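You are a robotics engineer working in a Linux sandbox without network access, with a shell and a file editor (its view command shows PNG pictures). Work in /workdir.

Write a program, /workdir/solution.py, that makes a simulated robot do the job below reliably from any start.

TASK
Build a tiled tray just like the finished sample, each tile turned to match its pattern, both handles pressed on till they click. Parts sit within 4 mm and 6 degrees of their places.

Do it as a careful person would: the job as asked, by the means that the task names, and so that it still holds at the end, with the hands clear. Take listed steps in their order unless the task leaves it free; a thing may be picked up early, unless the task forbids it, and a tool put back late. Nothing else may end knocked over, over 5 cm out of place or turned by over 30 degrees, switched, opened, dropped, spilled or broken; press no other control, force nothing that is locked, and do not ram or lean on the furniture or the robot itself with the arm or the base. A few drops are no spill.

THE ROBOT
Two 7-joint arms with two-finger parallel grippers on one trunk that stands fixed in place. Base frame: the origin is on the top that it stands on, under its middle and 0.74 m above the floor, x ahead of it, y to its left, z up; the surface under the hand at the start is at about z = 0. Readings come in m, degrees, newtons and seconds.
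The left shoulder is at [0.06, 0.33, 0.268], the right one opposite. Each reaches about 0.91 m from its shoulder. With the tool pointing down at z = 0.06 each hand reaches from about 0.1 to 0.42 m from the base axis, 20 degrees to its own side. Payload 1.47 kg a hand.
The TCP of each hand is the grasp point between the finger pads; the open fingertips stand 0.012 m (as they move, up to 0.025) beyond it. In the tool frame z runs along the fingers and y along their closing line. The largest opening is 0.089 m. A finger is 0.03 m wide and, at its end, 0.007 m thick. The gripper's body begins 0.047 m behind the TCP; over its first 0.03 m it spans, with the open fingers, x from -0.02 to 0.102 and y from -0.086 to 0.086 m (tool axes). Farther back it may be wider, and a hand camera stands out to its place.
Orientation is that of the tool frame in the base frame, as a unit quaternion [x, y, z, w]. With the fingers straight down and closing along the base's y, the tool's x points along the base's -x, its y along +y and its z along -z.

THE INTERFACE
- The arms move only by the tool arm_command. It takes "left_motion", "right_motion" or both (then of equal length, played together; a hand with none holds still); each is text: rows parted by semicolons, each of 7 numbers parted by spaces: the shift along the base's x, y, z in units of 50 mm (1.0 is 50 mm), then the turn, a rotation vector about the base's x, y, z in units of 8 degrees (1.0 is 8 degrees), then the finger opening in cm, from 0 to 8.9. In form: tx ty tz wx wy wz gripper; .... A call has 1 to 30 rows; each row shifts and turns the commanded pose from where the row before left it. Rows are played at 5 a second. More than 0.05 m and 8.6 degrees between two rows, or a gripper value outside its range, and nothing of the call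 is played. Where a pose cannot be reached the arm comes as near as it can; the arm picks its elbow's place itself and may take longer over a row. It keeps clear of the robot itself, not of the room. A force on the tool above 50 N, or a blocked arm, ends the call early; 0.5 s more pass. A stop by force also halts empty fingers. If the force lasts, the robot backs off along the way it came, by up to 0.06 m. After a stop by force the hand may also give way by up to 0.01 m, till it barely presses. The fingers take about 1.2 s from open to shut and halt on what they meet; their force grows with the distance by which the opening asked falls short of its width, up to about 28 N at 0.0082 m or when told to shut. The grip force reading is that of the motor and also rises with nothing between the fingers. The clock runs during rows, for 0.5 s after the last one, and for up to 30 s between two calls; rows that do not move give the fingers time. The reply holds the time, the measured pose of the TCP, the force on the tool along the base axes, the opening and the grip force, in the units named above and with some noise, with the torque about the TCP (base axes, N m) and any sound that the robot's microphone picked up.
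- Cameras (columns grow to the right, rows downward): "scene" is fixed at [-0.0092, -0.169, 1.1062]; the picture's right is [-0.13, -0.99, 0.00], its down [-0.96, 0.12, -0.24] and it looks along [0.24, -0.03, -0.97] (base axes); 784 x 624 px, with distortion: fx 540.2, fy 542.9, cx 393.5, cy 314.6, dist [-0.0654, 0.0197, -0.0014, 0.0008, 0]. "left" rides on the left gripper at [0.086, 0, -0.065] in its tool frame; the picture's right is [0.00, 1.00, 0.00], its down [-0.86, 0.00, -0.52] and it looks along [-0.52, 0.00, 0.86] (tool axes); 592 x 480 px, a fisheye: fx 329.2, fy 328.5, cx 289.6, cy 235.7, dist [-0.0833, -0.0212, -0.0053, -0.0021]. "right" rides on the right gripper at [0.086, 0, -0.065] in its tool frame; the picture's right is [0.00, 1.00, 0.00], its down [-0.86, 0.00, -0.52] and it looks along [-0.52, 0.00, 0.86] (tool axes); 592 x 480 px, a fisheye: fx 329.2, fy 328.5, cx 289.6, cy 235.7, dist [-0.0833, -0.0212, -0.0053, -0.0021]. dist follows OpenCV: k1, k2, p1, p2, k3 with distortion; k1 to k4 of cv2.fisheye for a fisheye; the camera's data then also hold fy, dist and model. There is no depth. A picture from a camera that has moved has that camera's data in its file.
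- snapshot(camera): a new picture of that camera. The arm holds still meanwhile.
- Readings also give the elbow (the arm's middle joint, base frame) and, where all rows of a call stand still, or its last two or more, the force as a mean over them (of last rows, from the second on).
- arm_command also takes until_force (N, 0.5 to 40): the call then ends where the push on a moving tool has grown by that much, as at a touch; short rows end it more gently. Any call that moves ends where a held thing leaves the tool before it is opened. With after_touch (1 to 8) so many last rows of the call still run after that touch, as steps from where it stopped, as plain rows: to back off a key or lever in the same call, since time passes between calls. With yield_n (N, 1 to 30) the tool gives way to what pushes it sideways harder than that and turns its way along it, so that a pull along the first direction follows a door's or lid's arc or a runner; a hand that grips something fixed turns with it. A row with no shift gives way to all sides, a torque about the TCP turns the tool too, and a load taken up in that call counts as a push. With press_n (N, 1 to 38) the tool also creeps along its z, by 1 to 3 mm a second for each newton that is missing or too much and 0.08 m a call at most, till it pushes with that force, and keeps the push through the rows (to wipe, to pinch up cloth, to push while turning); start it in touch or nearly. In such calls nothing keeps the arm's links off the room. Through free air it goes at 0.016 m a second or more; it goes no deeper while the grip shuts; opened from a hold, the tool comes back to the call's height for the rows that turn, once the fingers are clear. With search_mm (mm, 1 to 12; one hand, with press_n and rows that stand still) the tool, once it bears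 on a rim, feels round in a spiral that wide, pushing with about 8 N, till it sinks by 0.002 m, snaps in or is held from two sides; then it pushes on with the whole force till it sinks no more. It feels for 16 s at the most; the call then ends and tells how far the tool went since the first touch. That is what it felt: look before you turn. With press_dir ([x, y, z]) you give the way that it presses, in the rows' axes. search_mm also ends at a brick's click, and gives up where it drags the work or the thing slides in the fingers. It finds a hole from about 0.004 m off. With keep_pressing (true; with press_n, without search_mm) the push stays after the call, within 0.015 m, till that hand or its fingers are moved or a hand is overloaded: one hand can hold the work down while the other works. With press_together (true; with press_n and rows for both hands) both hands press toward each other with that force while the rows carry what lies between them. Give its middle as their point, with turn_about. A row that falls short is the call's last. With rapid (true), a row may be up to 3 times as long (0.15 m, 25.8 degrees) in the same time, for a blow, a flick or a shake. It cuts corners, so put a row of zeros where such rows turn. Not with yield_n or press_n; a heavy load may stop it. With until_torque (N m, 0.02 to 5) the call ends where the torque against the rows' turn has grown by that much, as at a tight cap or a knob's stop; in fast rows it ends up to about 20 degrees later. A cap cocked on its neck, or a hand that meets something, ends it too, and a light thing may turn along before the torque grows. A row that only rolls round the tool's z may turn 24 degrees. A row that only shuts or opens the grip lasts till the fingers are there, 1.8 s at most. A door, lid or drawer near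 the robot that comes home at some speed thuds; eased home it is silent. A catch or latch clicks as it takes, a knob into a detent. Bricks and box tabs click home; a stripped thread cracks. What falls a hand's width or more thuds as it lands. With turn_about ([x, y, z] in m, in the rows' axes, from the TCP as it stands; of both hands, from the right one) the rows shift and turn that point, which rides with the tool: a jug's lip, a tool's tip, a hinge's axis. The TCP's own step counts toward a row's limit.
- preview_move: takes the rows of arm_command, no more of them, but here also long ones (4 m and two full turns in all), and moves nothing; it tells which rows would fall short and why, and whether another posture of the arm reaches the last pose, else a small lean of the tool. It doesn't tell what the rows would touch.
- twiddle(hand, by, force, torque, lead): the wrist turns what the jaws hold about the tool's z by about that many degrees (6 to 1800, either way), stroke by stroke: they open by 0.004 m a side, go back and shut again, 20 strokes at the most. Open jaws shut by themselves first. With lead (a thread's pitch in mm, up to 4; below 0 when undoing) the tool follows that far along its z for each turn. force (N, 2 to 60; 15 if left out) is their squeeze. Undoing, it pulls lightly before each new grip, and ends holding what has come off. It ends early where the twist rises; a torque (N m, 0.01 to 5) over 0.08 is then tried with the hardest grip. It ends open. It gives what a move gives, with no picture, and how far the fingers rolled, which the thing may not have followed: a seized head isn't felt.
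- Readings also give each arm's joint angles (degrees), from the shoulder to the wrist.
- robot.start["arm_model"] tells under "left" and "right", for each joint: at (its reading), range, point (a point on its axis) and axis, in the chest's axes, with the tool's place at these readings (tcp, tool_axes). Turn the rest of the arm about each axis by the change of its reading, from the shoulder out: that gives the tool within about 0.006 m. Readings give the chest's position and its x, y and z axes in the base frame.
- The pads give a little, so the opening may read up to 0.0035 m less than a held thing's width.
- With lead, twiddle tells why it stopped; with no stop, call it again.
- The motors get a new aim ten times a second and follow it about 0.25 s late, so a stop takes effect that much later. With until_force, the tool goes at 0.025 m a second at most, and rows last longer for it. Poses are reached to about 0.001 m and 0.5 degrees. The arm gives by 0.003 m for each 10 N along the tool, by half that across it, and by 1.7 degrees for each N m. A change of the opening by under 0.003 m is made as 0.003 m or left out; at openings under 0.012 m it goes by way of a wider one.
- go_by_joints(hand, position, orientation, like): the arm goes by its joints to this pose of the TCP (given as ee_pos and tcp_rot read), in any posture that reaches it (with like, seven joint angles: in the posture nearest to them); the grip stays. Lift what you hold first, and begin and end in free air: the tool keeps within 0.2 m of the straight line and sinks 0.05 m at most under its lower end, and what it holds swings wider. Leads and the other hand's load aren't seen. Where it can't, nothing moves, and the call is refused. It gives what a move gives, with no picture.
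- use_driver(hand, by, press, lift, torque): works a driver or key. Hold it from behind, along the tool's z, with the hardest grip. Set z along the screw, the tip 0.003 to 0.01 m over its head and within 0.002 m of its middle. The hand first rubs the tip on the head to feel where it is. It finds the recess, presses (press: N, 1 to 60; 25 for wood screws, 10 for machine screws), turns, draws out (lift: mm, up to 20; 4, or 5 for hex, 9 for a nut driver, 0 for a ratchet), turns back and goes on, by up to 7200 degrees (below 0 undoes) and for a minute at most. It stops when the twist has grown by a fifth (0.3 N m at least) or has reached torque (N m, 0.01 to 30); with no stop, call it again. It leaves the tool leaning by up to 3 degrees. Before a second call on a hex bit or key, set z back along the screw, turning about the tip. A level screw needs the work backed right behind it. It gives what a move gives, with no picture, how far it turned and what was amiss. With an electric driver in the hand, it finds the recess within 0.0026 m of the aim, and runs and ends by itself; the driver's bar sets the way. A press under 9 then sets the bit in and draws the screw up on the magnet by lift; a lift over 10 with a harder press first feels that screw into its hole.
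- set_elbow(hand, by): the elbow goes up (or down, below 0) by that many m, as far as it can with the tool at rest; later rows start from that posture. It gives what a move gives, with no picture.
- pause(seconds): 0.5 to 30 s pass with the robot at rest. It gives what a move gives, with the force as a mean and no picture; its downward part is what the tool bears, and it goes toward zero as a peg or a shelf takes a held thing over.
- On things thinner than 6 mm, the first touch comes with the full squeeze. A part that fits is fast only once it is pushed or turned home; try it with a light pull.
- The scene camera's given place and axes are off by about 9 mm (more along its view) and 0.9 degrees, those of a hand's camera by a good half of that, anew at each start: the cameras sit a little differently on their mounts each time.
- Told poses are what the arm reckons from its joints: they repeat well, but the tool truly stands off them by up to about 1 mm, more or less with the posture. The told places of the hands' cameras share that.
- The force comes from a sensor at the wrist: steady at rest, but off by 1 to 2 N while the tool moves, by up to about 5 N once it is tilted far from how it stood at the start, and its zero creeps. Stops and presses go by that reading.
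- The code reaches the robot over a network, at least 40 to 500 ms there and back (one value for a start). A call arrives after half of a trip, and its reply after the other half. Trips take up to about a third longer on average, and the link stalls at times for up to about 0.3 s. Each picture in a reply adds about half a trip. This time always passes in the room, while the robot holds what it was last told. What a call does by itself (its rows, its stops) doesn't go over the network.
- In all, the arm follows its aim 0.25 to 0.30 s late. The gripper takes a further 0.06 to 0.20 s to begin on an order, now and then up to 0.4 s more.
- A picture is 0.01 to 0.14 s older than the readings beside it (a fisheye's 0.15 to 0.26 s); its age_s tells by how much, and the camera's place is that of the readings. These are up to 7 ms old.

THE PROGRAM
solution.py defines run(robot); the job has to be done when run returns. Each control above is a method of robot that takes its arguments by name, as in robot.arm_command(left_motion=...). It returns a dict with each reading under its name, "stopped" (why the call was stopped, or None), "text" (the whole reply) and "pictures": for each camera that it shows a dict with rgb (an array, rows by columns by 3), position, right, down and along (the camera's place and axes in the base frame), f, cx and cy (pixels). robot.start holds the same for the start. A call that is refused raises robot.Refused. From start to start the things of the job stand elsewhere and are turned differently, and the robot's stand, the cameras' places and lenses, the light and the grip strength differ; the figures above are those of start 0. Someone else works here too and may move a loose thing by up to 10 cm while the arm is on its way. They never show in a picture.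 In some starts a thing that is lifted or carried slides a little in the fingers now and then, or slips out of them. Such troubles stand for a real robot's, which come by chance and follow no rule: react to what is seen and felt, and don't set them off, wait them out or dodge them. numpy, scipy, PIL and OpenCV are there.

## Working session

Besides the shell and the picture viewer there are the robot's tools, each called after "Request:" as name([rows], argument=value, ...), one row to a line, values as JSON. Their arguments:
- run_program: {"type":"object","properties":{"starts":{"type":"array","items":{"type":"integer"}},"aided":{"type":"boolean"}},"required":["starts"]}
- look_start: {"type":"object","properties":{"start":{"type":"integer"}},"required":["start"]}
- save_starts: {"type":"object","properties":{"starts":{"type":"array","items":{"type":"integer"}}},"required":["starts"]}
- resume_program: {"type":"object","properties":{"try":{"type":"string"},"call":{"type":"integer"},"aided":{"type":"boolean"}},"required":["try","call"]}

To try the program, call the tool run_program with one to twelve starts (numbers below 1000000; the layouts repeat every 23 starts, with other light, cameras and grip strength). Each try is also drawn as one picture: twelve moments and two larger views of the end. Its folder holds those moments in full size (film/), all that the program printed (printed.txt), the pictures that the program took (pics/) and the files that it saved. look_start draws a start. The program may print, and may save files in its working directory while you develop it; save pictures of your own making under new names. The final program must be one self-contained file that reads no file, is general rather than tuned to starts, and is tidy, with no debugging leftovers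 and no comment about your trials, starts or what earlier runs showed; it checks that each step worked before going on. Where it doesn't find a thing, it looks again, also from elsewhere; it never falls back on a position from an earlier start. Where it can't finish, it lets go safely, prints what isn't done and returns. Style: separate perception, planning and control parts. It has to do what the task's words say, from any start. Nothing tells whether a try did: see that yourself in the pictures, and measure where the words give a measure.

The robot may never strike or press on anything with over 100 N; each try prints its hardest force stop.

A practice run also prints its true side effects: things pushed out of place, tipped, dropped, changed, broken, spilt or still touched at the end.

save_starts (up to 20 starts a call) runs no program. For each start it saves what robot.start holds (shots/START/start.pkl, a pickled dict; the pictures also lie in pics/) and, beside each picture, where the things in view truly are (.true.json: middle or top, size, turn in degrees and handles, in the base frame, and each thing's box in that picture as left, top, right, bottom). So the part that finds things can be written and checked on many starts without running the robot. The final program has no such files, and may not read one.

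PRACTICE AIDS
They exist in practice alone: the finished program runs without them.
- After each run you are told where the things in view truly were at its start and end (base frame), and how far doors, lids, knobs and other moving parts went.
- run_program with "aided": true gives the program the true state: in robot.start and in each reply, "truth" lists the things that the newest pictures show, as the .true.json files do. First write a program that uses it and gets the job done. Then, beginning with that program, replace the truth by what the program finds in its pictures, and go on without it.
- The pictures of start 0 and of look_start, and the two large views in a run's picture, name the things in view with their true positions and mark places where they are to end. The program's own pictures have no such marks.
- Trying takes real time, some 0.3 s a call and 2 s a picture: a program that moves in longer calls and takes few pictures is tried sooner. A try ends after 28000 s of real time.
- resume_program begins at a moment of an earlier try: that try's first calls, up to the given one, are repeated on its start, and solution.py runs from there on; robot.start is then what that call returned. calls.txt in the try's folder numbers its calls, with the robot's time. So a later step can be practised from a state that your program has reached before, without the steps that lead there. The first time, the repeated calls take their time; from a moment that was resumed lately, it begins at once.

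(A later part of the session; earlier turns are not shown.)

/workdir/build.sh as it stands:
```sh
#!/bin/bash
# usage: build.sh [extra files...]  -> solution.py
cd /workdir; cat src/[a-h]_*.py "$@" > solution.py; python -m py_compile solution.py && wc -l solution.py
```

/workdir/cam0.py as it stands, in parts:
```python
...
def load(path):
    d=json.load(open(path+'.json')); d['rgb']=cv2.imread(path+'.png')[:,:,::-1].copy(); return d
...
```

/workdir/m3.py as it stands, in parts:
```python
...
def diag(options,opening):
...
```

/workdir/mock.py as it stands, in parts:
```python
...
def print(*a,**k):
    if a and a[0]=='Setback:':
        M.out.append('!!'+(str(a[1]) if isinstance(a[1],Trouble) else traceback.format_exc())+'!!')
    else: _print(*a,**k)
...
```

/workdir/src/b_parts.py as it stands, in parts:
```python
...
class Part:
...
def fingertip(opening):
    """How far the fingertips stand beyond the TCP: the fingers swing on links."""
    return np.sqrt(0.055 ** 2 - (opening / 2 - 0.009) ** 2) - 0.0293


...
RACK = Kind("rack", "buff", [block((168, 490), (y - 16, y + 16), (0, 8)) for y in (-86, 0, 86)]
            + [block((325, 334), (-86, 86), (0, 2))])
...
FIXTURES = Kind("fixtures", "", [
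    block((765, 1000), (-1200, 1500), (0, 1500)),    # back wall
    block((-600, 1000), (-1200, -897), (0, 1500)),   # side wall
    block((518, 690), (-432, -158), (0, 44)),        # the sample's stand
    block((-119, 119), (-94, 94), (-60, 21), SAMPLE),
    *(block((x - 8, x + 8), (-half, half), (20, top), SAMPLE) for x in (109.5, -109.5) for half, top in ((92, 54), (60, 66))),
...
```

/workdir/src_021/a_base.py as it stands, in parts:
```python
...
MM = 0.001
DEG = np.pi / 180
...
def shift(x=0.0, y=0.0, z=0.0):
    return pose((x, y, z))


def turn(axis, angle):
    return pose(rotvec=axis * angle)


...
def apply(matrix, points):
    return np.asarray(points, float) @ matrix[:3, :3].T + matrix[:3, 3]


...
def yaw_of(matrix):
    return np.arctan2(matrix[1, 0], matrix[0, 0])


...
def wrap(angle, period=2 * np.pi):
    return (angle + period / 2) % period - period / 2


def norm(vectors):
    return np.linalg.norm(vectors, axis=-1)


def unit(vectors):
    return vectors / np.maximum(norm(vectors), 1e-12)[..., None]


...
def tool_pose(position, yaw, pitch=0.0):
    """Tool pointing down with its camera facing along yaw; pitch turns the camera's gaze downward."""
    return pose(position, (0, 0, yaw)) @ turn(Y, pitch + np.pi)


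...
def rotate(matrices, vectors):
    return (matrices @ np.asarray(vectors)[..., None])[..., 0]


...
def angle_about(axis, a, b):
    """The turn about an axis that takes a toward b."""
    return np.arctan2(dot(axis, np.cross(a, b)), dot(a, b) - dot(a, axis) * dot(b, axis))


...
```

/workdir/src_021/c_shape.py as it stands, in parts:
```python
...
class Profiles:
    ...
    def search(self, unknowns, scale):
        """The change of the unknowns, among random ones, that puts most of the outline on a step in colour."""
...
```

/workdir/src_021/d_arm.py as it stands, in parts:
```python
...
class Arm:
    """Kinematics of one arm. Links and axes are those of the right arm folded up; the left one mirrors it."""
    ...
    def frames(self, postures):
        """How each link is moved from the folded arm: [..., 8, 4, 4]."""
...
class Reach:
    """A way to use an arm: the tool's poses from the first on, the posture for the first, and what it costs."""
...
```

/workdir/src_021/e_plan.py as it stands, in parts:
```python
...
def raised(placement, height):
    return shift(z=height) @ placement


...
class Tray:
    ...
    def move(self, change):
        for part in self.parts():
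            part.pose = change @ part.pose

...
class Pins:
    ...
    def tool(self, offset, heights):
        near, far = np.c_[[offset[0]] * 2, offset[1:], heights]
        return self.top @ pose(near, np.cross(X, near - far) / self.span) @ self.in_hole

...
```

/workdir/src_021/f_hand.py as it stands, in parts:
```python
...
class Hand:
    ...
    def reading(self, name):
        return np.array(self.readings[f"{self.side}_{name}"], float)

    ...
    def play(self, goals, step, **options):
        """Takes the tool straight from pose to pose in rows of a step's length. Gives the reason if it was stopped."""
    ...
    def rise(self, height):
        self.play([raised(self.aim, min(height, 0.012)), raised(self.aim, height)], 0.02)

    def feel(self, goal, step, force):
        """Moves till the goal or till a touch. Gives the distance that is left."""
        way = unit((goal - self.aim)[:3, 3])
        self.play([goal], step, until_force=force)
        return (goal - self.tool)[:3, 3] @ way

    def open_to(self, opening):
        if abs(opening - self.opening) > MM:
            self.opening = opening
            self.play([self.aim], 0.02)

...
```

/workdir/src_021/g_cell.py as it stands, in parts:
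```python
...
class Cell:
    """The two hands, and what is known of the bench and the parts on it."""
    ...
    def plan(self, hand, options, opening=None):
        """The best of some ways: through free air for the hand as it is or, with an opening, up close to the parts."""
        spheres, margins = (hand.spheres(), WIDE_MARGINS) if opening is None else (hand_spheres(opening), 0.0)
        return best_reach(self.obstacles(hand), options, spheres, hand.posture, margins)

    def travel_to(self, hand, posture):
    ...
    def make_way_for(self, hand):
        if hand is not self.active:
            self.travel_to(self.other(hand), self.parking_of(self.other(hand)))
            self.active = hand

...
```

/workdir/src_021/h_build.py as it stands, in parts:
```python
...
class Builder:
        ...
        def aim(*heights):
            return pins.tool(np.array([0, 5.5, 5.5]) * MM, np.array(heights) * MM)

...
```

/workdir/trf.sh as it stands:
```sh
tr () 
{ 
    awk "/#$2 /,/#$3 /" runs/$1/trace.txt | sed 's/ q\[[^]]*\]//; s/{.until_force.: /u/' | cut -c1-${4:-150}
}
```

View /workdir/runs/021_start50/film.png

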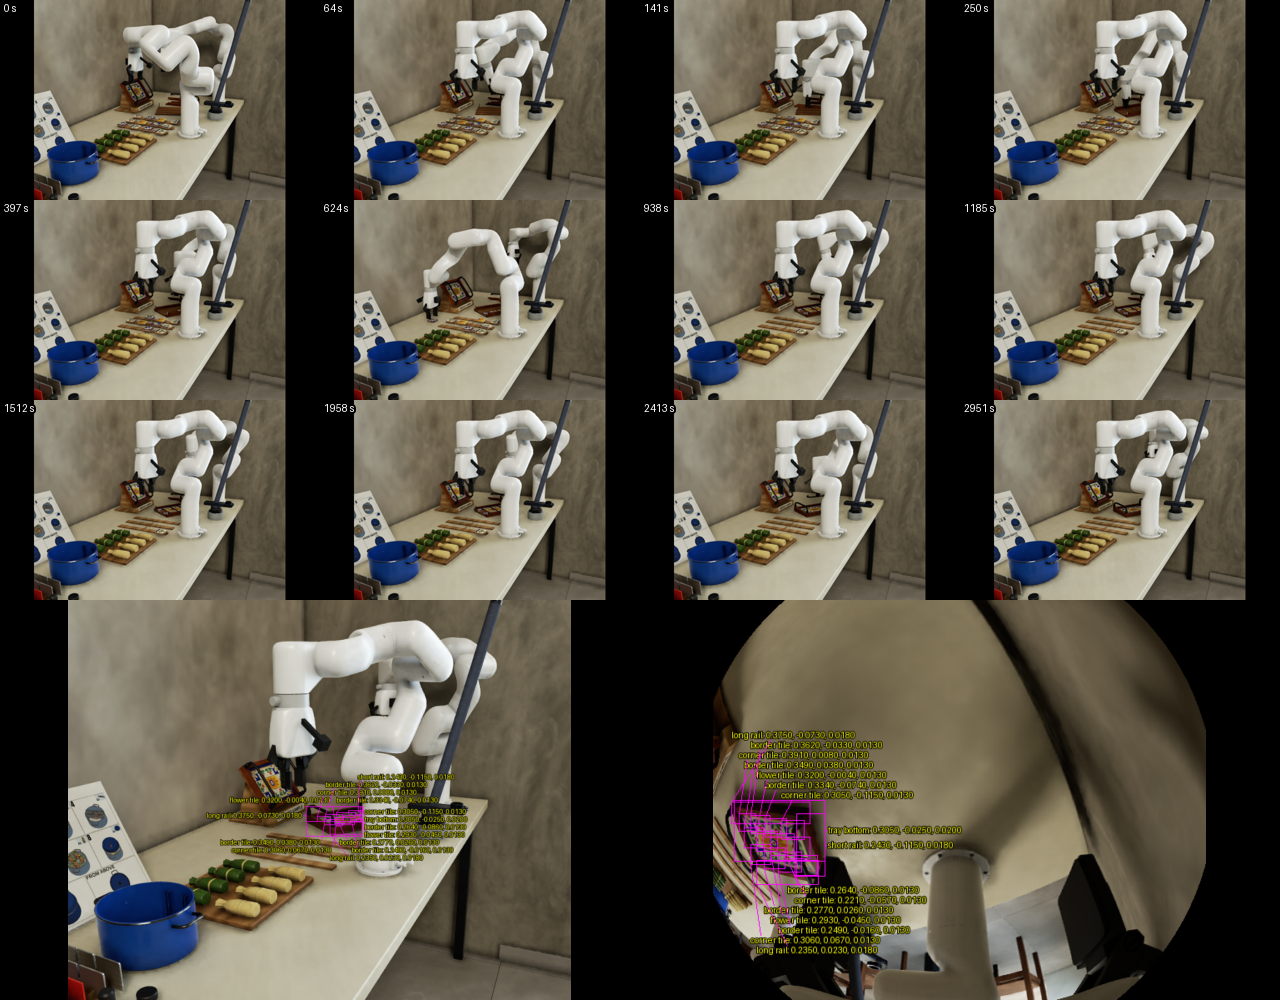

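```bash
cd /workdir; cat > press.py <<'EOF'
import pickle,sys,glob,re,numpy as np
from scipy.spatial.transform import Rotation
np.set_printoptions(precision=1,suppress=True,linewidth=200)
for d in sorted(sum((glob.glob('runs/%s*'%a) for a in sys.argv[1:]),[])):
    try: log=pickle.load(open(d+'/log.pkl','rb')); tr=open(d+'/trace.txt').read()
    except Exception: continue
    out=[]
    for m in re.finditer(r'PRESS_HANDLE \n\s+#(\d+)',tr):
        i=int(m[1]); s=''
        for j in range(i,min(i+32,len(log))):
            name,kw,r=log[j]
            if j>i+3 and name=='go_by_joints' and s: break
            if name!='arm_command' or isinstance(r,str): continue
            rows=kw.get('right_motion','').split(';')
            if len(rows)>18:
                p0=np.array(log[j-1][2]['right_ee_pos']); p1=np.array(r['right_ee_pos']); R=Rotation.from_quat(r['right_tcp_rot']).as_matrix()
                dl=R.T@(p1-p0)*1000; rad=(p1-[.06,-.33,0])[:2]; 
                if not s: s='r%.2f a%3.0f:'%(np.linalg.norm(rad),np.degrees(np.arccos(abs(rad@R[:2,0])/np.linalg.norm(rad))))
                row=re.search(r'row (\d+)',r['stopped'] or ''); lim=re.search(r'limit at (\d+)',r['stopped'] or '')
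                s+=' [%s r%s %.1f,%.1f%s]'%(kw.get('until_force') or (lim[1] if lim else 'F%.0f'%r['right_contact_force'][2]),row[1] if row else '-',dl[0],dl[1],' CLICK' if r.get('heard') else '')
        out.append(s)
    for s in out: print(d[5:].replace('_start',':'),s)
EOF
python press.py 021 020 019
```

```text
019:14 r0.33 a 64: [30 r16 0.5,0.3 CLICK]
019:14 r0.31 a 76: [30 r15 0.2,1.3] [40 r16 -1.2,2.0] [55 r20 -0.7,2.3 CLICK]
019:17 r0.33 a 64: [30 r16 -0.1,-1.1] [40 r18 -0.9,-0.3 CLICK]
019:17 r0.31 a 77: [30 r16 -0.2,-1.1] [40 r19 0.6,-1.4 CLICK]
019:28 r0.34 a 67: [30 r17 0.4,0.7 CLICK]
019:28 r0.32 a 75: [30 r16 -0.3,0.9] [40 r18 0.3,0.1 CLICK]
019:30 r0.60 a 15: [30 r22 5.7,0.0] [40 r- 4.8,-0.4] [F34 r- 4.8,0.2] [40 r- 1.5,-0.5 CLICK] [40 r22 0.0,-0.5] [F33 r- 1.0,-0.7]
019:30 r0.39 a 23: [30 r18 4.3,-0.4] [40 r19 0.9,-0.4 CLICK]
019:34 r0.40 a 59: [30 r17 0.3,0.0 CLICK]
019:34 r0.55 a 39: [30 r20 2.3,-0.4 CLICK]
019:35 r0.48 a  1: [30 r19 1.1,0.6 CLICK]
019:35 r0.26 a  2: [30 r16 0.7,0.1 CLICK]
019:36 r0.33 a 65: [30 r16 1.1,0.4] [40 r18 0.4,0.3 CLICK]
019:36 r0.31 a 75: [30 r15 0.1,-0.5 CLICK]
019:47 r0.48 a  1: [30 r20 1.0,0.1 CLICK]
019:47 r0.26 a  2: [30 r17 1.3,0.2 CLICK]
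019:49 r0.49 a 21: [30 r19 1.1,-0.0 CLICK]
019:49 r0.30 a 36: [30 r17 -0.1,0.6 CLICK]
019:55 r0.50 a 18: [30 r17 1.0,-0.1 CLICK]
019:55 r0.30 a 30: [30 r16 -0.7,0.3 CLICK]
020:48 r0.45 a 45: [30 r17 1.3,0.0 CLICK]
020:48 r0.33 a 73: [30 r16 -0.1,0.2 CLICK]
020:51 r0.30 a 86: [30 r16 0.0,-0.5 CLICK]
020:51 r0.36 a 56: [30 r16 -0.8,-0.5 CLICK]
020:56 r0.33 a 68: [30 r16 -0.4,-0.7 CLICK]
020:56 r0.32 a 74: [30 r17 -0.0,-1.1 CLICK]
021:46 r0.30 a 90: [30 r15 0.1,0.5 CLICK]
021:46 r0.37 a 54: [30 r16 -1.0,-0.5 CLICK]
021:50 r0.50 a  3: [30 r20 6.0,-0.5] [40 r21 5.7,-0.8] [F42 r- 5.8,-0.2] [40 r21 4.0,-1.0] [40 r21 3.4,-0.2] [F40 r- 4.7,0.2]
021:50 r0.28 a  5: [30 r17 5.1,0.0] [40 r19 5.2,0.6] [51 r22 5.8,-0.1] [40 r19 1.9,0.1] [40 r17 2.1,-0.8] [55 r22 6.3,0.8]
021:50 r0.50 a  3: [30 r19 5.2,-1.0] [40 r21 5.9,-0.2] [F46 r- 3.0,-1.0 CLICK]
021:50 r0.29 a  5: [30 r19 5.7,-0.0] [40 r21 5.5,-0.0] [54 r22 6.9,0.3] [40 r18 3.8,-0.3] [40 r19 1.1,-0.5] [53 r22 6.8,-0.4]
021:50 r0.29 a  6: [30 r17 5.2,-0.3] [40 r20 5.2,0.0] [52 r21 5.4,0.5] [40 r18 4.1,0.6] [40 r19 2.0,0.2] [54 r22 6.4,-0.4]
021:52 r0.31 a 77: [30 r16 0.0,1.3] [40 r18 0.7,-0.1 CLICK]
021:52 r0.33 a 63: [30 r17 -0.9,1.3] [40 r18 -1.1,0.9 CLICK]
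021:54 r0.32 a 78: [30 r16 0.4,-1.0 CLICK]
021:54 r0.42 a 47: [30 r17 0.8,-0.7 CLICK]
021:57 r0.40 a 61: [30 r17 0.8,-1.4] [40 r20 0.7,-0.2 CLICK]
021:57 r0.54 a 41: [30 r20 0.9,-0.5 CLICK]
021:61 r0.45 a 41: [30 r18 0.7,0.3 CLICK]
021:61 r0.32 a 68: [30 r16 1.1,0.5] [40 r19 0.2,0.3 CLICK]
021:62 r0.32 a 71: [30 r16 0.7,-0.5 CLICK]
021:62 r0.44 a 43: [30 r19 1.2,-1.1 CLICK]
021:64 r0.31 a 81: [30 r16 -0.9,-2.0] [40 r17 -0.4,-1.7 CLICK]
021:64 r0.35 a 61: [30 r16 -0.1,-0.2 CLICK]
021:66 r0.31 a 76: [30 r16 -0.0,0.5] [40 r17 -0.4,0.7] [55 r22 -0.4,0.3 CLICK]
021:66 r0.42 a 46: [30 r18 -0.4,-0.3 CLICK]
021:67 r0.50 a 10: [30 r21 4.8,0.3] [40 r22 6.3,-0.3] [F42 r- 5.3,-0.3] [40 r19 0.5,0.2] [40 r21 0.2,0.5] [51 r21 1.5,0.0]
021:67 r0.29 a 18: [30 r18 1.2,0.1 CLICK]
021:68 r0.32 a 70: [30 r15 -0.2,-0.4] [40 r19 -0.3,-1.3 CLICK]
021:68 r0.32 a 70: [30 r17 0.2,-1.0 CLICK]
021:88 r0.49 a 23: [30 r18 0.3,0.5 CLICK]
021:88 r0.30 a 39: [30 r17 1.8,1.5 CLICK]
```

```bash
cd /workdir; cat > x8.py <<'EOF'

import pickle
def run(robot):
    c = Cell(robot); ry = -0.052
    c.fixtures, c.rack = [Part(FIXTURES, shift(y=ry))], Part(RACK, shift(y=ry))
    h = c.right; c.make_way_for(h); h.open_to(0); data = []
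    for x, y, z in ((.368, -.434, .008), (.32, -.25, 0), (.44, -.22, 0), (.53, -.13, 0), (.6, -.03, 0)):
        out = unit(np.array([x, y, 0]) - h.arm.base); heading = angle_about(Z, X, out)
        for yaw in (heading, heading + np.pi / 2):
            seat = tool_pose((x, y, z + fingertip(0)), yaw)
            reach = c.plan(h, [Reach([raised(s, .09), raised(s, .004)], seat=s) for s in (seat, seat @ turn(Z, np.pi))], 0)
            if reach is None: print('no', x, y); continue
            seat = reach.seat; c.travel_to(h, reach.posture); h.move(raised(seat, .03), raised(seat, .008))
            h.feel(raised(seat, -.004), 1.0 * MM, 2); touch = h.aim.copy(); touch[:3, 3] = h.tool[:3, 3]
            for slant in (0, .3, .6):
                h.move(raised(touch, .004), step=4 * MM); h.move(raised(touch, .003)); free = dict(h.readings)
                goal = shift(*(-.009 * (Z + slant * out))) @ touch
                start = h.aim; h.play([touch, goal], 2 * MM); h.play([goal, goal, goal], 1); got = dict(h.readings)
                d = (h.tool - goal)[:3, 3] * 1000; F = h.reading('contact_force') - np.array(free['right_contact_force'])
                print('r%.2f yaw%4.0f slant %.1f give out %.1f side %.1f up %.1f F out %.1f side %.1f up %.1f' % (norm(seat[:2, 3] - h.arm.base[:2]), wrap(yaw_of(seat) + np.pi - heading) / DEG, slant, d @ out, d @ np.cross(Z, out), d[2], F @ out, F @ np.cross(Z, out), F[2]))
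                data.append((goal, F, h.tool, h.posture, h.reading('torque'), np.array(free['right_joint angles']) * DEG))
                h.play([touch, raised(touch, .004)], 3 * MM)
            h.rise(.08)
    pickle.dump(data, open('give.pkl', 'wb'))
EOF
./build.sh x8.py; . trf.sh; grep -n 'heard' runs/021_start67/trace.txt | cut -c1-220
```

```text
2446 solution.py
1046:   #645 t1155 arm r p[321.6  92.7  98.5] q[ 50  15   8 122  -3  43  -7] F[-3.9, -4.7, 24.5] w0.0/22   {'heard': 'snap'}
1062:   #659 t1188 arm r p[ 241.7 -108.1   98.2] q[ 48 -23   3 163   2  40 -18] F[0.2, -0.9, 2.4] w0.0/22 {'until_force': 30} stopped in row 18 (right hand): TOUCH {'heard': 'snap'}
```

Request:
run_program(starts=[0])

```text
start 0: the program ran to its end; ended at 309 s after 176 calls; force stops 0; side effects: none; picture: runs/022_start0/film.png
truly, at the start (base frame, m): tray bottom middle [0.368, -0.434, 0.02], turned 91.0 degrees; corner tile middle [0.285, -0.052, 0.013], turned -87.0 degrees; border tile middle [0.203, -0.056, 0.013], turned -1.0 degrees; border tile middle [0.455, -0.052, 0.013], turned -180.0 degrees; corner tile middle [0.461, 0.029, 0.013], turned -5.0 degrees; border tile middle [0.366, 0.034, 0.013], turned -93.0 degrees; flower tile middle [0.285, -0.139, 0.013], turned 0.0 degrees; flower tile middle [0.37, -0.052, 0.013], turned 3.0 degrees; border tile middle [0.205, 0.037, 0.013], turned -88.0 degrees; corner tile middle [0.282, 0.034, 0.013], turned 3.0 degrees; border tile middle [0.208, -0.135, 0.013], turned 99.0 degrees; border tile middle [0.461, -0.137, 0.013], turned 179.0 degrees; corner tile middle [0.367, -0.145, 0.013], turned 3.0 degrees; long rail middle [0.174, -0.343, 0.01], turned -114.0 degrees; short rail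 middle [0.32, -0.63, 0.01], turned 0.0 degrees; long rail middle [0.242, -0.591, 0.01], turned -3.0 degrees
truly, at the end (base frame, m): tray bottom middle [0.368, -0.434, 0.02], turned 91.0 degrees; corner tile middle [0.285, -0.052, 0.013], turned -87.0 degrees; border tile middle [0.203, -0.056, 0.013], turned -1.0 degrees; border tile middle [0.455, -0.052, 0.013], turned -180.0 degrees; corner tile middle [0.461, 0.029, 0.013], turned -5.0 degrees; border tile middle [0.366, 0.034, 0.013], turned -93.0 degrees; flower tile middle [0.285, -0.139, 0.013], turned 0.0 degrees; flower tile middle [0.37, -0.052, 0.013], turned 3.0 degrees; border tile middle [0.205, 0.037, 0.013], turned -88.0 degrees; corner tile middle [0.282, 0.034, 0.013], turned 3.0 degrees; border tile middle [0.208, -0.135, 0.013], turned 99.0 degrees; border tile middle [0.461, -0.137, 0.013], turned 179.0 degrees; corner tile middle [0.367, -0.145, 0.013], turned 3.0 degrees; long rail middle [0.174, -0.343, 0.01], turned -114.0 degrees; short rail middle [0.32, -0.63, 0.01], turned 0.0 degrees; long rail middle [0.242, -0.591, 0.01], turned -3.0 degrees
r0.33 yaw-180 slant 0.0 give out 0.5 side -0.2 up 8.9 F out -8.2 side 0.5 up 24.0
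r0.33 yaw-180 slant 0.3 give out 2.4 side -0.2 up 8.8 F out -6.0 side -1.9 up 22.8
r0.33 yaw-180 slant 0.6 give out 5.1 side 0.1 up 9.0 F out -0.1 side -2.2 up 19.3
r0.33 yaw  90 slant 0.0 give out 0.2 side -0.0 up 8.8 F out -10.8 side -0.5 up 25.8
r0.33 yaw  90 slant 0.3 give out 2.2 side 0.0 up 9.1 F out -5.3 side 0.8 up 20.3
r0.33 yaw  90 slant 0.6 give out 5.0 side -0.1 up 8.9 F out -0.5 side 0.3 up 19.1
r0.27 yaw-180 slant 0.0 give out 0.1 side 0.3 up 8.9 F out -10.8 side -0.4 up 28.4
r0.27 yaw-180 slant 0.3 give out 2.8 side 0.1 up 9.1 F out -6.7 side -0.0 up 25.2
r0.27 yaw-180 slant 0.6 give out 5.3 side -0.3 up 9.1 F out 0.2 side 2.4 up 20.6
r0.27 yaw  90 slant 0.0 give out 0.1 side -0.0 up 8.9 F out -10.8 side -0.1 up 28.4
r0.27 yaw  90 slant 0.3 give out 2.8 side 0.1 up 9.0 F out -7.1 side -0.0 up 25.7
r0.27 yaw  90 slant 0.6 give out 5.2 side 0.1 up 8.9 F out -1.1 side 2.1 up 20.9
r0.40 yaw-180 slant 0.0 give out 0.0 side 0.0 up 8.9 F out -10.6 side 0.5 up 23.0
r0.40 yaw-180 slant 0.3 give out 2.6 side 0.0 up 8.8 F out -4.2 side -0.8 up 19.2
r0.40 yaw-180 slant 0.6 give out 5.3 side 0.0 up 8.9 F out 0.4 side -0.4 up 17.1
r0.40 yaw  90 slant 0.0 give out 0.2 side -0.2 up 8.9 F out -10.3 side 0.2 up 23.1
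r0.40 yaw  90 slant 0.3 give out 2.3 side 0.1 up 8.8 F out -6.0 side -0.3 up 21.0
r0.40 yaw  90 slant 0.6 give out 5.4 side 0.0 up 8.7 F out 1.9 side -0.7 up 15.7
r0.51 yaw-180 slant 0.0 give out 0.5 side 0.2 up 8.8 F out -9.8 side 0.5 up 18.5
r0.51 yaw-180 slant 0.3 give out 2.6 side -0.2 up 8.8 F out -1.7 side 0.2 up 15.0
r0.51 yaw-180 slant 0.6 give out 4.9 side 0.1 up 8.9 F out 0.8 side 0.9 up 13.2
r0.51 yaw -90 slant 0.0 give out -0.7 side 0.4 up 8.8 F out -10.0 side 0.1 up 19.6
r0.51 yaw -90 slant 0.3 give out 2.7 side 0.1 up 8.7 F out -5.5 side -0.3 up 16.6
r0.51 yaw -90 slant 0.6 give out 5.3 side 0.3 up 9.1 F out 0.5 side 0.3 up 13.9
r0.62 yaw-180 slant 0.0 give out 1.1 side 0.2 up 9.1 F out -8.7 side -0.8 up 15.8
r0.62 yaw-180 slant 0.3 give out 2.2 side -0.2 up 8.9 F out -3.2 side -0.4 up 11.9
r0.62 yaw-180 slant 0.6 give out 4.6 side -0.4 up 8.8 F out 1.8 side -0.7 up 9.1
r0.62 yaw -90 slant 0.0 give out 0.8 side 0.1 up 9.1 F out -7.4 side -0.1 up 15.1
r0.62 yaw -90 slant 0.3 give out 2.5 side 0.0 up 9.0 F out -4.5 side 0.4 up 12.8
r0.62 yaw -90 slant 0.6 give out 5.0 side -0.0 up 9.0 F out 2.1 side -0.0 up 10.0
```

```bash
cd /workdir; cat > t91.py <<'EOF'
exec(open('/workdir/ld.py').read())
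from scipy.optimize import nnls
st=pickle.load(open('shots/0/start.pkl','rb')); arm=Arm('right',st['arm_model']['right'])
data=pickle.load(open('runs/022_start0/give.pkl','rb'))
def jac(q):
    fr=arm.frames(q); tool=fr[7]@arm.tool; ax=rotate(fr[:7,:3,:3],arm.axes); pt=rotate(fr[:7,:3,:3],arm.points)+fr[:7,:3,3]
    return np.cross(ax,tool[:3,3]+tool[:3,2]*.025-pt)
for groups in ([[0],[1],[2],[3],[4],[5]],[[0,1],[2,3,4],[5,6]],[[0,1,2,3,4,5,6]],[[0,1,2,3],[4,5,6]]):
    A=[];b=[]
    for goal,F,tool,q,T,q0 in data:
        J=jac(q); d=apply(tool,[0,0,.025])-apply(goal,[0,0,.025])
        A.append(np.array([J[g].T@(J[g]@F) for g in groups]).T); b.append(d)
    A=np.vstack(A); b=np.concatenate(b); x,_=nnls(A,b); r=(A@x-b).reshape(-1,3)
    print(groups,'K',1/x,'rms mm',r.std(0)*1000)
    c=np.zeros(7)
    for g,v in zip(groups,x): c[g]=v
    s=''
    for goal,F,tool,q,T,q0 in data[::6]:
        J=jac(q); g=J.T@(c*(J@Z)); s+=' (%.2f %.1fN/9mm)'%(norm(g[:2])/g[2],.009/g[2])
    log=pickle.load(open('runs/021_start50/log.pkl','rb'))
    for i in (1087,1132):
        q=np.array(log[i][2]['right_joint angles'])*DEG; J=jac(q); g=J.T@(c*(J@Z)); s+=' | %s %s'%(g*50e3,J.T@(c*(J@np.array(log[i][2]['right_contact_force'])))*1000)
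    print(s)
EOF
python t91.py
```

```text
[[0], [1], [2], [3], [4], [5]] K [    inf  405.4  3956.9      inf  105.92  153.69] rms mm [0.63 0.51 2.62]
 (1.15 29.9N/9mm) (1.43 41.1N/9mm) (0.94 21.3N/9mm) (0.69 13.2N/9mm) (0.55 9.2N/9mm) | [12.97 11.51 28.06] [ 6.81  4.89 19.61] | [ 9.34 10.03 11.88] [0.45 0.73 0.73]
[[0, 1], [2, 3, 4], [5, 6]] K [405.86    inf 153.58] rms mm [0.65 0.58 2.62]
 (1.15 29.9N/9mm) (1.44 41.2N/9mm) (0.94 21.3N/9mm) (0.69 13.2N/9mm) (0.55 9.2N/9mm) | [13.22 11.29 28.  ] [ 6.79  4.94 19.55] | [ 9.32 10.05 11.87] [0.39 0.77 0.73]
[[0, 1, 2, 3, 4, 5, 6]] K [640.35] rms mm [0.69 0.87 2.03]
 (1.37 29.9N/9mm) (1.63 38.3N/9mm) (1.16 23.3N/9mm) (0.87 15.2N/9mm) (0.67 10.8N/9mm) | [14.42 16.05 27.85] [ 7.43  9.9  18.46] | [12.59 14.84 16.83] [0.61 1.09 1.05]
[[0, 1, 2, 3], [4, 5, 6]] K [636.75 906.79] rms mm [0.76 0.87 2.03]
 (1.35 30.0N/9mm) (1.60 38.5N/9mm) (1.14 23.3N/9mm) (0.85 15.2N/9mm) (0.66 10.8N/9mm) | [14.24 15.72 27.87] [ 7.48  9.91 18.56] | [12.33 14.56 16.78] [0.6  1.06 1.05]/workdir/t91.py:14: RuntimeWarning: divide by zero encountered in divide
  print(groups,'K',1/x,'rms mm',r.std(0)*1000)
```

```bash
cd /workdir; . trf.sh; tr 021_start50 368 460 170 | grep -v -e 'snap' -e 'rail \[' -e 'rack \[' -e 'loose handle' | awk '!/go_ r .*w88.[0-9]/' | head -120
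```

```text
       fit_loose <pick m0.94 flower tile [286.62 216.59  16.81] y-0.37 t0.0 moved [ 0.82 -0.38  0.86]
   #369 t797 arm l p[286.7 216.4  54.4] F[0.8, -0.2, -0.4] w61.9/0   
   #370 t799 arm l p[286.5 216.5  33.8] F[0.6, 0.1, -0.3] w61.9/0 u3}  
       feel <come_down [-0.11 -0.09  1.17] [-0.08  0.1  -0.03]
   #371 t801 arm l p[286.4 216.6  34. ] F[0.7, 0.2, 0.2] w49.9/26   
   #372 t802 arm l p[286.9 216.8  88.8] F[1.0, -0.2, -0.3] w49.9/25   
MOUNT 
   #373 t806 go_ l p[314.7  -1.6  89.2] F[0.6, -0.2, -0.7] w49.9/25 offlike 1  
       fit_part <measure_held m0.93 moved [-0.12 -0.07  0.05] [ 0.01 -0.1   0.09]
       fit_part <measure_held m0.93 moved [-0.08 -0.08  0.01] [-0.01 -0.08  0.06]
       fit_outlines <fit_tray m0.99 moved [0.24 0.6  0.02] -0.01
   #375 t808 arm l p[320.4  -5.   58.6] F[0.9, 0.1, -0.1] w40.0/0  stopped in row 2 (left hand): the held thing left the tool; the commanded pose is now the measured one 
>>> Setback: a flower tile is not in the left hand
RECOVER 
   #376 t810 arm l p[320.4  -4.9  58.7] F[1.0, 0.3, -0.1] w43.9/0   
   #377 t811 arm l p[320.1  -4.3  90.3] F[1.0, -0.3, -0.1] w43.9/0   
   #378 t813 go_ l p[432.  185.8 130. ] F[0.8, 0.2, -0.3] w43.9/0 offlike 0  
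   #379 t816 go_ l p[162.1 612.1 300.6] F[0.8, 0.3, -0.1] w43.9/0 offlike 1  
       fit_outlines <fit_tray m0.86 moved [-0.52  0.29  0.61] -0.14
       take_stock <g missing []
          tray bottom [301.11 -30.25   8.61] y54.80 t0.1
          corner tile [203.21 -79.77  16.76] y145.10 t0.1
          border tile [240.48 -26.18  16.99] y145.08 t0.0
          border tile [277.34  26.53  16.89] y144.87 t0.1
          corner tile [314.36  79.23  16.54] y54.87 t0.0
          corner tile [ 287.81 -138.56   16.81] y-125.15 t0.0
          border tile [324.66 -86.36  16.91] y-35.16 t0.1
          border tile [362.01 -33.35  17.  ] y-35.15 t0.1
          corner tile [398.67  18.87  17.26] y-35.20 t0.0
          border tile [ 247.46 -108.89   16.83] y-125.22 t0.0
          flower tile [283.63 -57.43  16.83] y54.83 t0.0
          flower tile [322.55  -0.45  16.87] y-124.22 t0.0
          loose border tile [202.53 392.63  16.34] y-2.58 t0.0
       gap_for <advance 53.7
FILL border tile [75.75  0.  ] cpu 169
>>> Setback: the place of a border tile cannot be reached
RECOVER 
       fit_outlines <fit_tray m0.96 moved [0.16 0.02 0.42] 0.04
       take_stock <g missing []
          tray bottom [301.27 -30.23   8.42] y54.84 t0.1
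          corner tile [203.87 -79.5   16.87] y145.05 t0.0
          border tile [241.09 -26.02  17.39] y145.05 t0.0
          border tile [277.8   26.27  17.51] y144.84 t0.0
          corner tile [314.78  78.58  17.63] y54.74 t0.0
          corner tile [ 288.09 -138.4    17.08] y-125.15 t0.0
          border tile [324.85 -86.47  17.17] y-35.23 t0.1
          border tile [362.18 -33.53  17.23] y-35.15 t0.1
          corner tile [399.45  18.73  16.84] y-35.25 t0.1
          border tile [ 247.83 -108.8    16.95] y-125.25 t0.1
          flower tile [283.88 -57.29  17.29] y54.83 t0.0
          flower tile [322.85  -0.6   17.38] y-124.21 t0.0
          loose border tile [202.74 393.27  16.03] y-2.57 t0.1
       gap_for <advance 53.6
WIDEN_GAP 
   #421 t938 arm r p[ 239.2 -182.5  253.9] F[-0.6, 0.9, -0.2] w0.0/22   
   #422 t942 go_ r p[312.  -14.5  90.2] F[-0.4, 0.8, -0.3] w0.0/21 offlike 4  
       fit_outlines <fit_tray m0.96 moved [-0.17  0.3   0.37] -0.03
   #424 t944 arm r p[356.5  48.7  56.6] F[-0.8, 0.8, -0.1] w0.0/22   
   #425 t946 arm r p[356.1  48.3  35.4] F[-0.7, 0.8, 0.1] w0.0/22 u3}  
       feel <come_down [-0.31 -0.24  0.1 ] [-0.19  0.15  0.21]
   #426 t949 arm r p[339.7  60.4  35.6] F[1.0, 0.0, -0.5] w0.0/22 u5}  
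       feel <push [ 0.61 -0.36  0.3 ] [-0.24 -0.    0.11]
   #427 t953 arm r p[373.   36.6  35.6] F[-1.3, 1.6, -0.3] w0.0/22 u5}  
       feel <push [-0.74  0.27  0.29] [-0.19  0.15  0.21]
   #428 t955 arm r p[368.2  39.9  90.6] F[-0.6, 0.7, -0.1] w0.0/22   
FILL border tile [75.75  0.  ] cpu 197
>>> Setback: the place of a border tile cannot be reached
RECOVER 
   #429 t957 arm r p[368.2  40.1  90.3] F[-0.6, 0.7, 0.2] w3.9/0   
   #430 t958 arm r p[368.   40.7 106. ] F[-0.5, 0.6, 0.1] w3.9/0   
   #431 t960 arm r p[367.9  40.6 105.6] F[-0.6, 0.6, 0.0] w88.9/0   
       fit_outlines <fit_tray m0.96 moved [0.19 0.08 0.12] 0.08
       take_stock <g missing []
          tray bottom [301.29 -29.85   8.12] y54.90 t0.1
          corner tile [203.65 -79.51  16.99] y144.89 t0.1
          border tile [240.87 -25.98  16.87] y145.14 t0.0
          border tile [277.44  26.6   16.44] y144.90 t0.0
          corner tile [314.34  79.19  16.2 ] y54.84 t0.0
          corner tile [ 287.91 -138.66   17.04] y-125.18 t0.0
          border tile [324.96 -86.38  16.97] y-35.18 t0.1
          border tile [362.27 -33.37  16.97] y-35.18 t0.1
          corner tile [398.86  18.86  16.9 ] y-35.04 t0.0
          border tile [ 247.61 -108.93   17.14] y-125.14 t0.0
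          flower tile [283.72 -57.49  17.01] y54.83 t0.0
          flower tile [322.82  -0.42  16.62] y-124.18 t0.0
          loose border tile [202.66 392.28  15.85] y-2.60 t0.0
       gap_for <advance 53.8
WIDEN_GAP 
   #452 t1024 arm r p[ 191.7 -139.1  254.5] F[-0.5, 0.7, 0.0] w0.0/22   
   #453 t1028 go_ r p[312.3 -14.   90. ] F[-1.0, 0.6, 0.1] w0.0/23 offlike 9  
       fit_outlines <fit_tray m0.96 moved [-0.31  0.    0.55] -0.06
   #455 t1030 arm r p[356.2  49.2  57.5] F[-0.7, 0.7, -0.1] w0.0/22   
   #456 t1032 arm r p[356.3  48.6  35.3] F[-0.8, 0.4, 0.3] w0.0/23 u3}  
       feel <come_down [ 0.03 -0.05 -0.16] [-0.07 -0.06 -0.07]
   #457 t1035 arm r p[339.6  60.6  35.2] F[1.4, -0.2, 0.1] w0.0/23 u5}  
       feel <push [ 0.66 -0.26 -0.25] [-0.02 -0.16 -0.07]
   #458 t1039 arm r p[373.2  37.2  34.9] F[-1.5, 1.0, 0.1] w0.0/23 u5}  
       feel <push [-0.4   0.76 -0.56] [-0.07 -0.06 -0.07]
   #459 t1041 arm r p[367.7  40.5  89.5] F[-0.7, 0.6, -0.1] w0.0/23   
FILL border tile [75.75  0.  ] cpu 227
>>> Setback: the place of a border tile cannot be reached
RECOVER 
   #460 t1042 arm r p[367.8  40.7  89.6] F[-0.7, 0.8, 0.1] w3.9/0   
```

```bash
cd /workdir; . trf.sh; tr 021_start62 340 440 170 | grep -v -e 'snap' -e 'rail \[' -e 'rack \[' -e 'loose handle' | awk '!/go_ r .*w88.[0-9]/' | head -90; grep -n -A12 'MEASURE\|measure_tiles' runs/021_start62/trace.txt | grep -A3 measure_tiles | cut -c1-150 | tail -42
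```

```text
   #340 t628 arm l p[340.6 -63.6  32.8] F[-0.3, 0.2, -0.2] w55.9/0   
   #341 t630 arm l p[340.  -62.8  87.6] F[-0.4, 0.1, -0.6] w55.9/0   
   #342 t630 arm l p[338.8 -69.8  86.6] F[-0.3, 0.3, -0.5] w55.9/0   
       fit_outlines <fit_tray m1.00 moved [ 0.15 -0.13  0.11] 0.03
       fit_part <part_in m0.95 moved [-0.92  0.15 -0.03] [0.07 0.07 0.07]
       gap_for <advance 53.1
FILL flower tile [25.25  0.  ] cpu 91
PICK left flower tile [284.43 161.34  17.51] y-0.44 t0.0 cost 0.8 tilt 0 roll 0 along 0 open 62
   #344 t633 arm l p[338.9 -69.6  86.6] F[-0.2, 0.3, -0.5] w61.9/0   
   #345 t634 go_ l p[284.5 161.5  88. ] F[-0.2, 0.5, -0.5] w61.9/0 offlike 2  
       fit_loose <pick m0.95 flower tile [284.94 161.05  16.99] y-0.36 t0.0 moved [ 0.5  -0.29 -0.52]
   #347 t636 arm l p[284.7 160.8  54.4] F[-0.3, 0.2, -0.3] w61.9/0   
   #348 t638 arm l p[284.6 160.8  33.4] F[-0.5, 0.3, -0.3] w61.9/0 u3}  
       feel <come_down [-0.34 -0.24  0.58] [ 0.06 -0.08 -0.05]
   #349 t639 arm l p[284.5 160.8  33.5] F[-0.7, 0.4, 0.7] w49.9/25   
   #350 t641 arm l p[284.8 160.6  88.3] F[-0.5, 0.2, -0.9] w49.9/26   
MOUNT 
   #351 t643 go_ l p[276.3 -61.7  88.5] F[-0.3, 0.2, -0.8] w49.9/25 offlike 1  
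       fit_part <measure_held m0.96 moved [ 0.3  -0.05 -0.08] [-0.03 -0.13  0.03]
       fit_part <measure_held m0.96 moved [ 0.26 -0.05 -0.04] [-0.03 -0.15  0.02]
       fit_outlines <fit_tray m0.99 moved [-0.39  0.18  0.08] 0.18
   #353 t644 arm l p[276.1 -55.9  57.4] F[-0.4, -0.1, -0.9] w49.9/25   
   #354 t646 arm l p[276.5 -56.3  33.7] F[-0.3, 0.2, -0.7] w49.9/25 u3}  
       feel <lay_tile [ 0.03 -0.54 -0.03] [-0.09 -0.17 -0.22]
   #355 t648 arm l p[276.4 -56.2  33.6] F[-0.3, 0.2, -0.3] w55.9/0   
   #356 t649 arm l p[276.2 -55.9  88.6] F[-0.4, 0.5, -0.5] w55.9/0   
   #357 t650 arm l p[275.7 -61.7  88.9] F[-0.2, 0.3, -0.5] w55.9/0   
       fit_outlines <fit_tray m0.99 moved [-0.02 -0.    0.05] -0.10
       fit_part <part_in m0.95 moved [-0.41  0.05  0.02] [-0.07 -0.11  0.11]
       gap_for <advance 51.9
FILL border tile [75.75  0.  ] cpu 92
PICK left border tile [208.13 332.86  17.87] y-4.49 t0.0 cost 9.9 tilt 24 roll 0 along 0 open 62
   #359 t653 arm l p[275.7 -61.4  88.7] F[-0.3, 0.3, -0.5] w61.9/0   
   #360 t655 go_ l p[343.8 139.6 226.4] F[-0.3, 0.3, -0.2] w61.9/0 offlike 5  
   #361 t659 go_ l p[208.7 342.1  91.4] F[-0.3, 0.5, -0.5] w61.9/0 offlike 5  
       fit_loose <pick m0.98 border tile [208.11 331.54  17.5 ] y-4.42 t0.0 moved [-0.02 -1.31 -0.37]
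   #363 t661 arm l p[208.5 340.2  57.7] F[-0.3, 0.3, -0.4] w61.9/0   
   #364 t663 arm l p[208.4 341.   41.5] F[-0.3, 0.3, -0.4] w61.9/0 u3}  
       feel <come_down [-0.43 -0.01  5.7 ] [ 0.09  0.13 -0.08]
   #365 t664 arm l p[208.5 341.1  41.5] F[-0.2, 0.4, -0.3] w61.9/0 u3}  
       feel <come_down [-0.33  0.09  5.7 ] [ 0.09  0.13 -0.08]
>>> Setback: the fingers met something on their way down
RECOVER 
   #366 t665 arm l p[208.5 341.1  41.5] F[-0.3, 0.3, -0.3] w66.0/0   
   #367 t667 arm l p[208.8 341.   90.6] F[-0.2, 0.4, -0.7] w66.0/0   
   #368 t668 go_ l p[208.5 340.7 130.5] F[-0.4, 0.3, -0.3] w66.0/0 offlike 1  
   #369 t672 go_ l p[162.8 611.3 300.3] F[-0.5, 0.1, -0.2] w66.0/0 offlike 1  
       fit_outlines <fit_tray m0.96 moved [-0.31  0.03  0.83] -0.15
       take_stock <g missing []
          tray bottom [307.93 -58.9    8.83] y173.06 t0.1
          corner tile [ 397.23 -122.1    17.29] y-97.37 t0.0
          border tile [ 333.05 -114.33   17.53] y-96.87 t0.1
          border tile [ 269.49 -106.47   17.85] y-96.99 t0.1
          corner tile [206.5  -98.6   17.69] y172.70 t0.0
          corner tile [410.16 -19.83  17.39] y-7.34 t0.0
          border tile [346.   -11.74  18.42] y82.91 t0.0
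          border tile [282.29  -3.79  18.32] y82.92 t0.0
          corner tile [219.9    3.69  17.84] y83.37 t0.0
          border tile [403.86 -70.73  17.23] y-6.69 t0.0
          flower tile [340.46 -63.84  17.56] y173.06 t0.0
          flower tile [276.51 -55.34  17.73] y-7.02 t0.0
          loose border tile [208.21 333.33  17.4 ] y-4.38 t0.0
       gap_for <advance 52.9
FILL border tile [75.75  0.  ] cpu 118
PICK left border tile [208.21 333.33  17.4 ] y-4.38 t0.0 cost 9.8 tilt 24 roll 0 along 0 open 62
   #391 t729 arm l p[162.4 611.5 300.1] F[-0.1, 0.2, -0.3] w61.9/0   
   #392 t733 go_ l p[208.9 342.1 130.5] F[0.1, 0.3, -0.3] w61.9/0 offlike 4  
   #393 t734 go_ l p[208.7 342.2  91. ] F[-0.1, 0.3, -0.1] w61.9/0 offlike 5  
       fit_loose <pick m0.98 border tile [208.16 331.88  17.5 ] y-4.51 t0.0 moved [-0.05 -1.45  0.11]
   #395 t736 arm l p[209. 341.  58.] F[-0.1, 0.4, -0.2] w61.9/0   
   #396 t738 arm l p[209.  340.4  41.5] F[-0.1, 0.3, -0.3] w61.9/0 u3}  
       feel <come_down [ 0.1  -0.94  5.7 ] [0.   0.05 0.02]
   #397 t738 arm l p[209.  340.4  41.6] F[-0.2, 0.3, -0.5] w61.9/0 u3}  
       feel <come_down [ 0.1  -0.94  5.8 ] [0.02 0.07 0.11]
>>> Setback: the fingers met something on their way down
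RECOVER 
   #398 t740 arm l p[209.  340.5  41.5] F[-0.1, 0.2, -0.4] w66.0/0   
   #399 t741 arm l p[208.8 341.5  90.5] F[-0.2, 0.4, -0.4] w66.0/0   
   #400 t742 go_ l p[208.8 340.9 130.3] F[0.0, 0.5, -0.4] w66.0/0 offlike 1  
   #401 t746 go_ l p[162.5 611.9 300. ] F[-0.3, 0.6, -0.3] w66.0/0 offlike 1  
       fit_outlines <fit_tray m0.98 moved [-0.27 -0.05  0.41] -0.07
       take_stock <g missing []
          tray bottom [307.66 -58.95   8.41] y172.99 t0.1
          corner tile [ 397.17 -122.27   17.15] y-97.30 t0.1
          border tile [ 332.97 -114.42   17.3 ] y-96.94 t0.1
          border tile [ 269.19 -106.86   17.  ] y-96.89 t0.1
          corner tile [205.77 -99.04  16.65] y172.84 t0.0
          corner tile [409.82 -19.78  17.57] y-7.28 t0.0
          border tile [346.05 -11.65  17.18] y83.01 t0.0
          border tile [281.8   -3.59  16.78] y83.04 t0.0
1100:       measure_tiles <make_room 
1101-        [-20.82   0.27] -0.3 [-6.84  0.41]  0.1 [6.7  0.42]  0.0 [19.06  0.28]  0.1
1102-        [-20.7   -0.13] -0.3 [-7.2  -0.54] -0.0 [ 6.73 -0.68] -0.1 [19.18 -0.68]  0.1
1103-        [-20.85  -0.23]  0.3 [-7.98  0.6 ]  0.1 [5.97 0.04]  0.0 [19.63 -0.06] -0.1
--
1139:       measure_tiles <make_room 
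1140-        [-20.29   0.13] -0.3 [-6.24  0.38]  0.2 [-0.2   0.45] -0.1 [-0.96 -0.18]  0.0
1141-        [-20.27  -0.53] -0.2 [-6.5  -0.64]  0.1 [-1.43 -0.57]  0.1 [-1.93 -0.28]  0.1
1142-        [-20.19  -0.48]  0.4 [-7.33  0.5 ]  0.1 [-0.21  0.03]  0.0 [-0.7  0.1]  0.1
--
1191:       measure_tiles <make_room 
1192-        [-20.47   0.23] -0.3 [-6.51  0.33]  0.0 [-0.51  0.35] -0.1 [-1.27 -0.3 ] -0.1
1193-        [-20.63  -0.29] -0.3 [-6.96 -0.52] -0.0 [-1.95 -0.56] -0.1 [-2.41 -0.36]  0.0
1194-        [-20.52  -0.27]  0.3 [-7.7   0.58]  0.1 [-0.62  0.  ] -0.1 [-1.1  -0.01] -0.1
--
1233:       measure_tiles <make_room 
1234-        [1.2  0.64] -0.1 [0.44 0.79] -0.1 [-0.21  0.86] -0.1 [-0.85  0.32] -0.1
1235-        [0.52 0.1 ] -0.2 [-0.25  0.05] -0.1 [-0.85 -0.53] -0.2 [-1.22 -0.26] -0.1
1236-        [0.55 0.2 ] -0.2 [-0.2  0.9] -0.2 [-0.74  0.47] -0.2 [-1.31  0.34] -0.2
--
1447:       measure_tiles <advance 
1448-        [1.38 0.19] -0.1 [0.67 0.16] -0.1 [0.06 0.23] -0.2 [-0.79 -0.48] -0.1
1449-        [ 0.81 -0.42] -0.1 [ 0.09 -0.53] -0.1 [-0.61 -0.63] -0.1 [-1.08 -0.48] -0.0
1450-        [ 0.8  -0.38] -0.1 [0.12 0.38] -0.2 [-0.46 -0.12] -0.2 [-1.1  -0.23] -0.2
```

```bash
cd /workdir; cat > t91.py <<'EOF'
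exec(open('/workdir/ld.py').read())
from scipy.optimize import nnls
st=pickle.load(open('shots/0/start.pkl','rb')); arm=Arm('right',st['arm_model']['right'])
data=pickle.load(open('runs/022_start0/give.pkl','rb'))
def jac(q):
    fr=arm.frames(q); tool=fr[7]@arm.tool; ax=rotate(fr[:7,:3,:3],arm.axes); pt=rotate(fr[:7,:3,:3],arm.points)+fr[:7,:3,3]
    return np.cross(ax,tool[:3,3]-pt)
log=pickle.load(open('runs/021_start50/log.pkl','rb'))
for groups in ([[0,1],[2,3,4],[5,6]],[[0,1,2,3,4,5,6]],[[0,1,2,3],[4,5,6]]):
    def Cs(q): J=jac(q); return [J[g].T@J[g] for g in groups]+[np.diag([0,0,1.]),np.diag([1.,1,0])]
    A=[];b=[]
    for goal,F,tool,q,T,q0 in data:
        A.append(np.array([C@F for C in Cs(q)]).T); b.append(apply(tool,[0,0,.025])-apply(goal,[0,0,.025]))
    A=np.vstack(A); b=np.concatenate(b); x,_=nnls(A,b); r=(A@x-b).reshape(-1,3)
    print(groups,'x',x*1000,'rms mm',r.std(0)*1000)
    C=lambda q: sum(v*c for v,c in zip(x,Cs(q)))
    s=''
    for goal,F,tool,q,T,q0 in data[::6]:
        g=C(q)@Z; s+=' (%.2f %.1fN/9mm)'%(norm(g[:2])/g[2],.009/g[2])
    for i in (1087,1132):
        q=np.array(log[i][2]['right_joint angles'])*DEG; s+=' | %s %s'%(C(q)@Z*50e3,C(q)@np.array(log[i][2]['right_contact_force'])*1000)
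    print(s)
EOF
python t91.py
```

```text
[[0, 1], [2, 3, 4], [5, 6]] x [1.17 0.17 8.98 0.28 0.  ] rms mm [0.47 0.32 0.36]
 (0.61 19.3N/9mm) (0.63 21.2N/9mm) (0.58 17.2N/9mm) (0.52 13.8N/9mm) (0.46 11.2N/9mm) | [ 9.21 10.8  30.05] [ 3.69  3.71 22.  ] | [ 8.61  9.55 22.3 ] [0.44 0.67 1.38]
[[0, 1, 2, 3, 4, 5, 6]] x [1.09 0.25 0.2 ] rms mm [0.58 0.46 0.44]
 (0.59 19.6N/9mm) (0.61 21.8N/9mm) (0.57 17.4N/9mm) (0.50 13.6N/9mm) (0.43 10.8N/9mm) | [ 9.17 10.41 31.85] [ 3.17  5.01 23.58] | [ 8.15  9.63 24.14] [0.21 0.87 1.5 ]
[[0, 1, 2, 3], [4, 5, 6]] x [0.93 4.24 0.27 0.11] rms mm [0.48 0.41 0.36]
 (0.62 19.1N/9mm) (0.64 20.8N/9mm) (0.60 17.2N/9mm) (0.54 13.9N/9mm) (0.47 11.4N/9mm) | [ 9.48 11.63 31.28] [ 3.32  5.21 22.85] | [ 9.1  10.61 24.7 ] [0.33 0.87 1.54]
```

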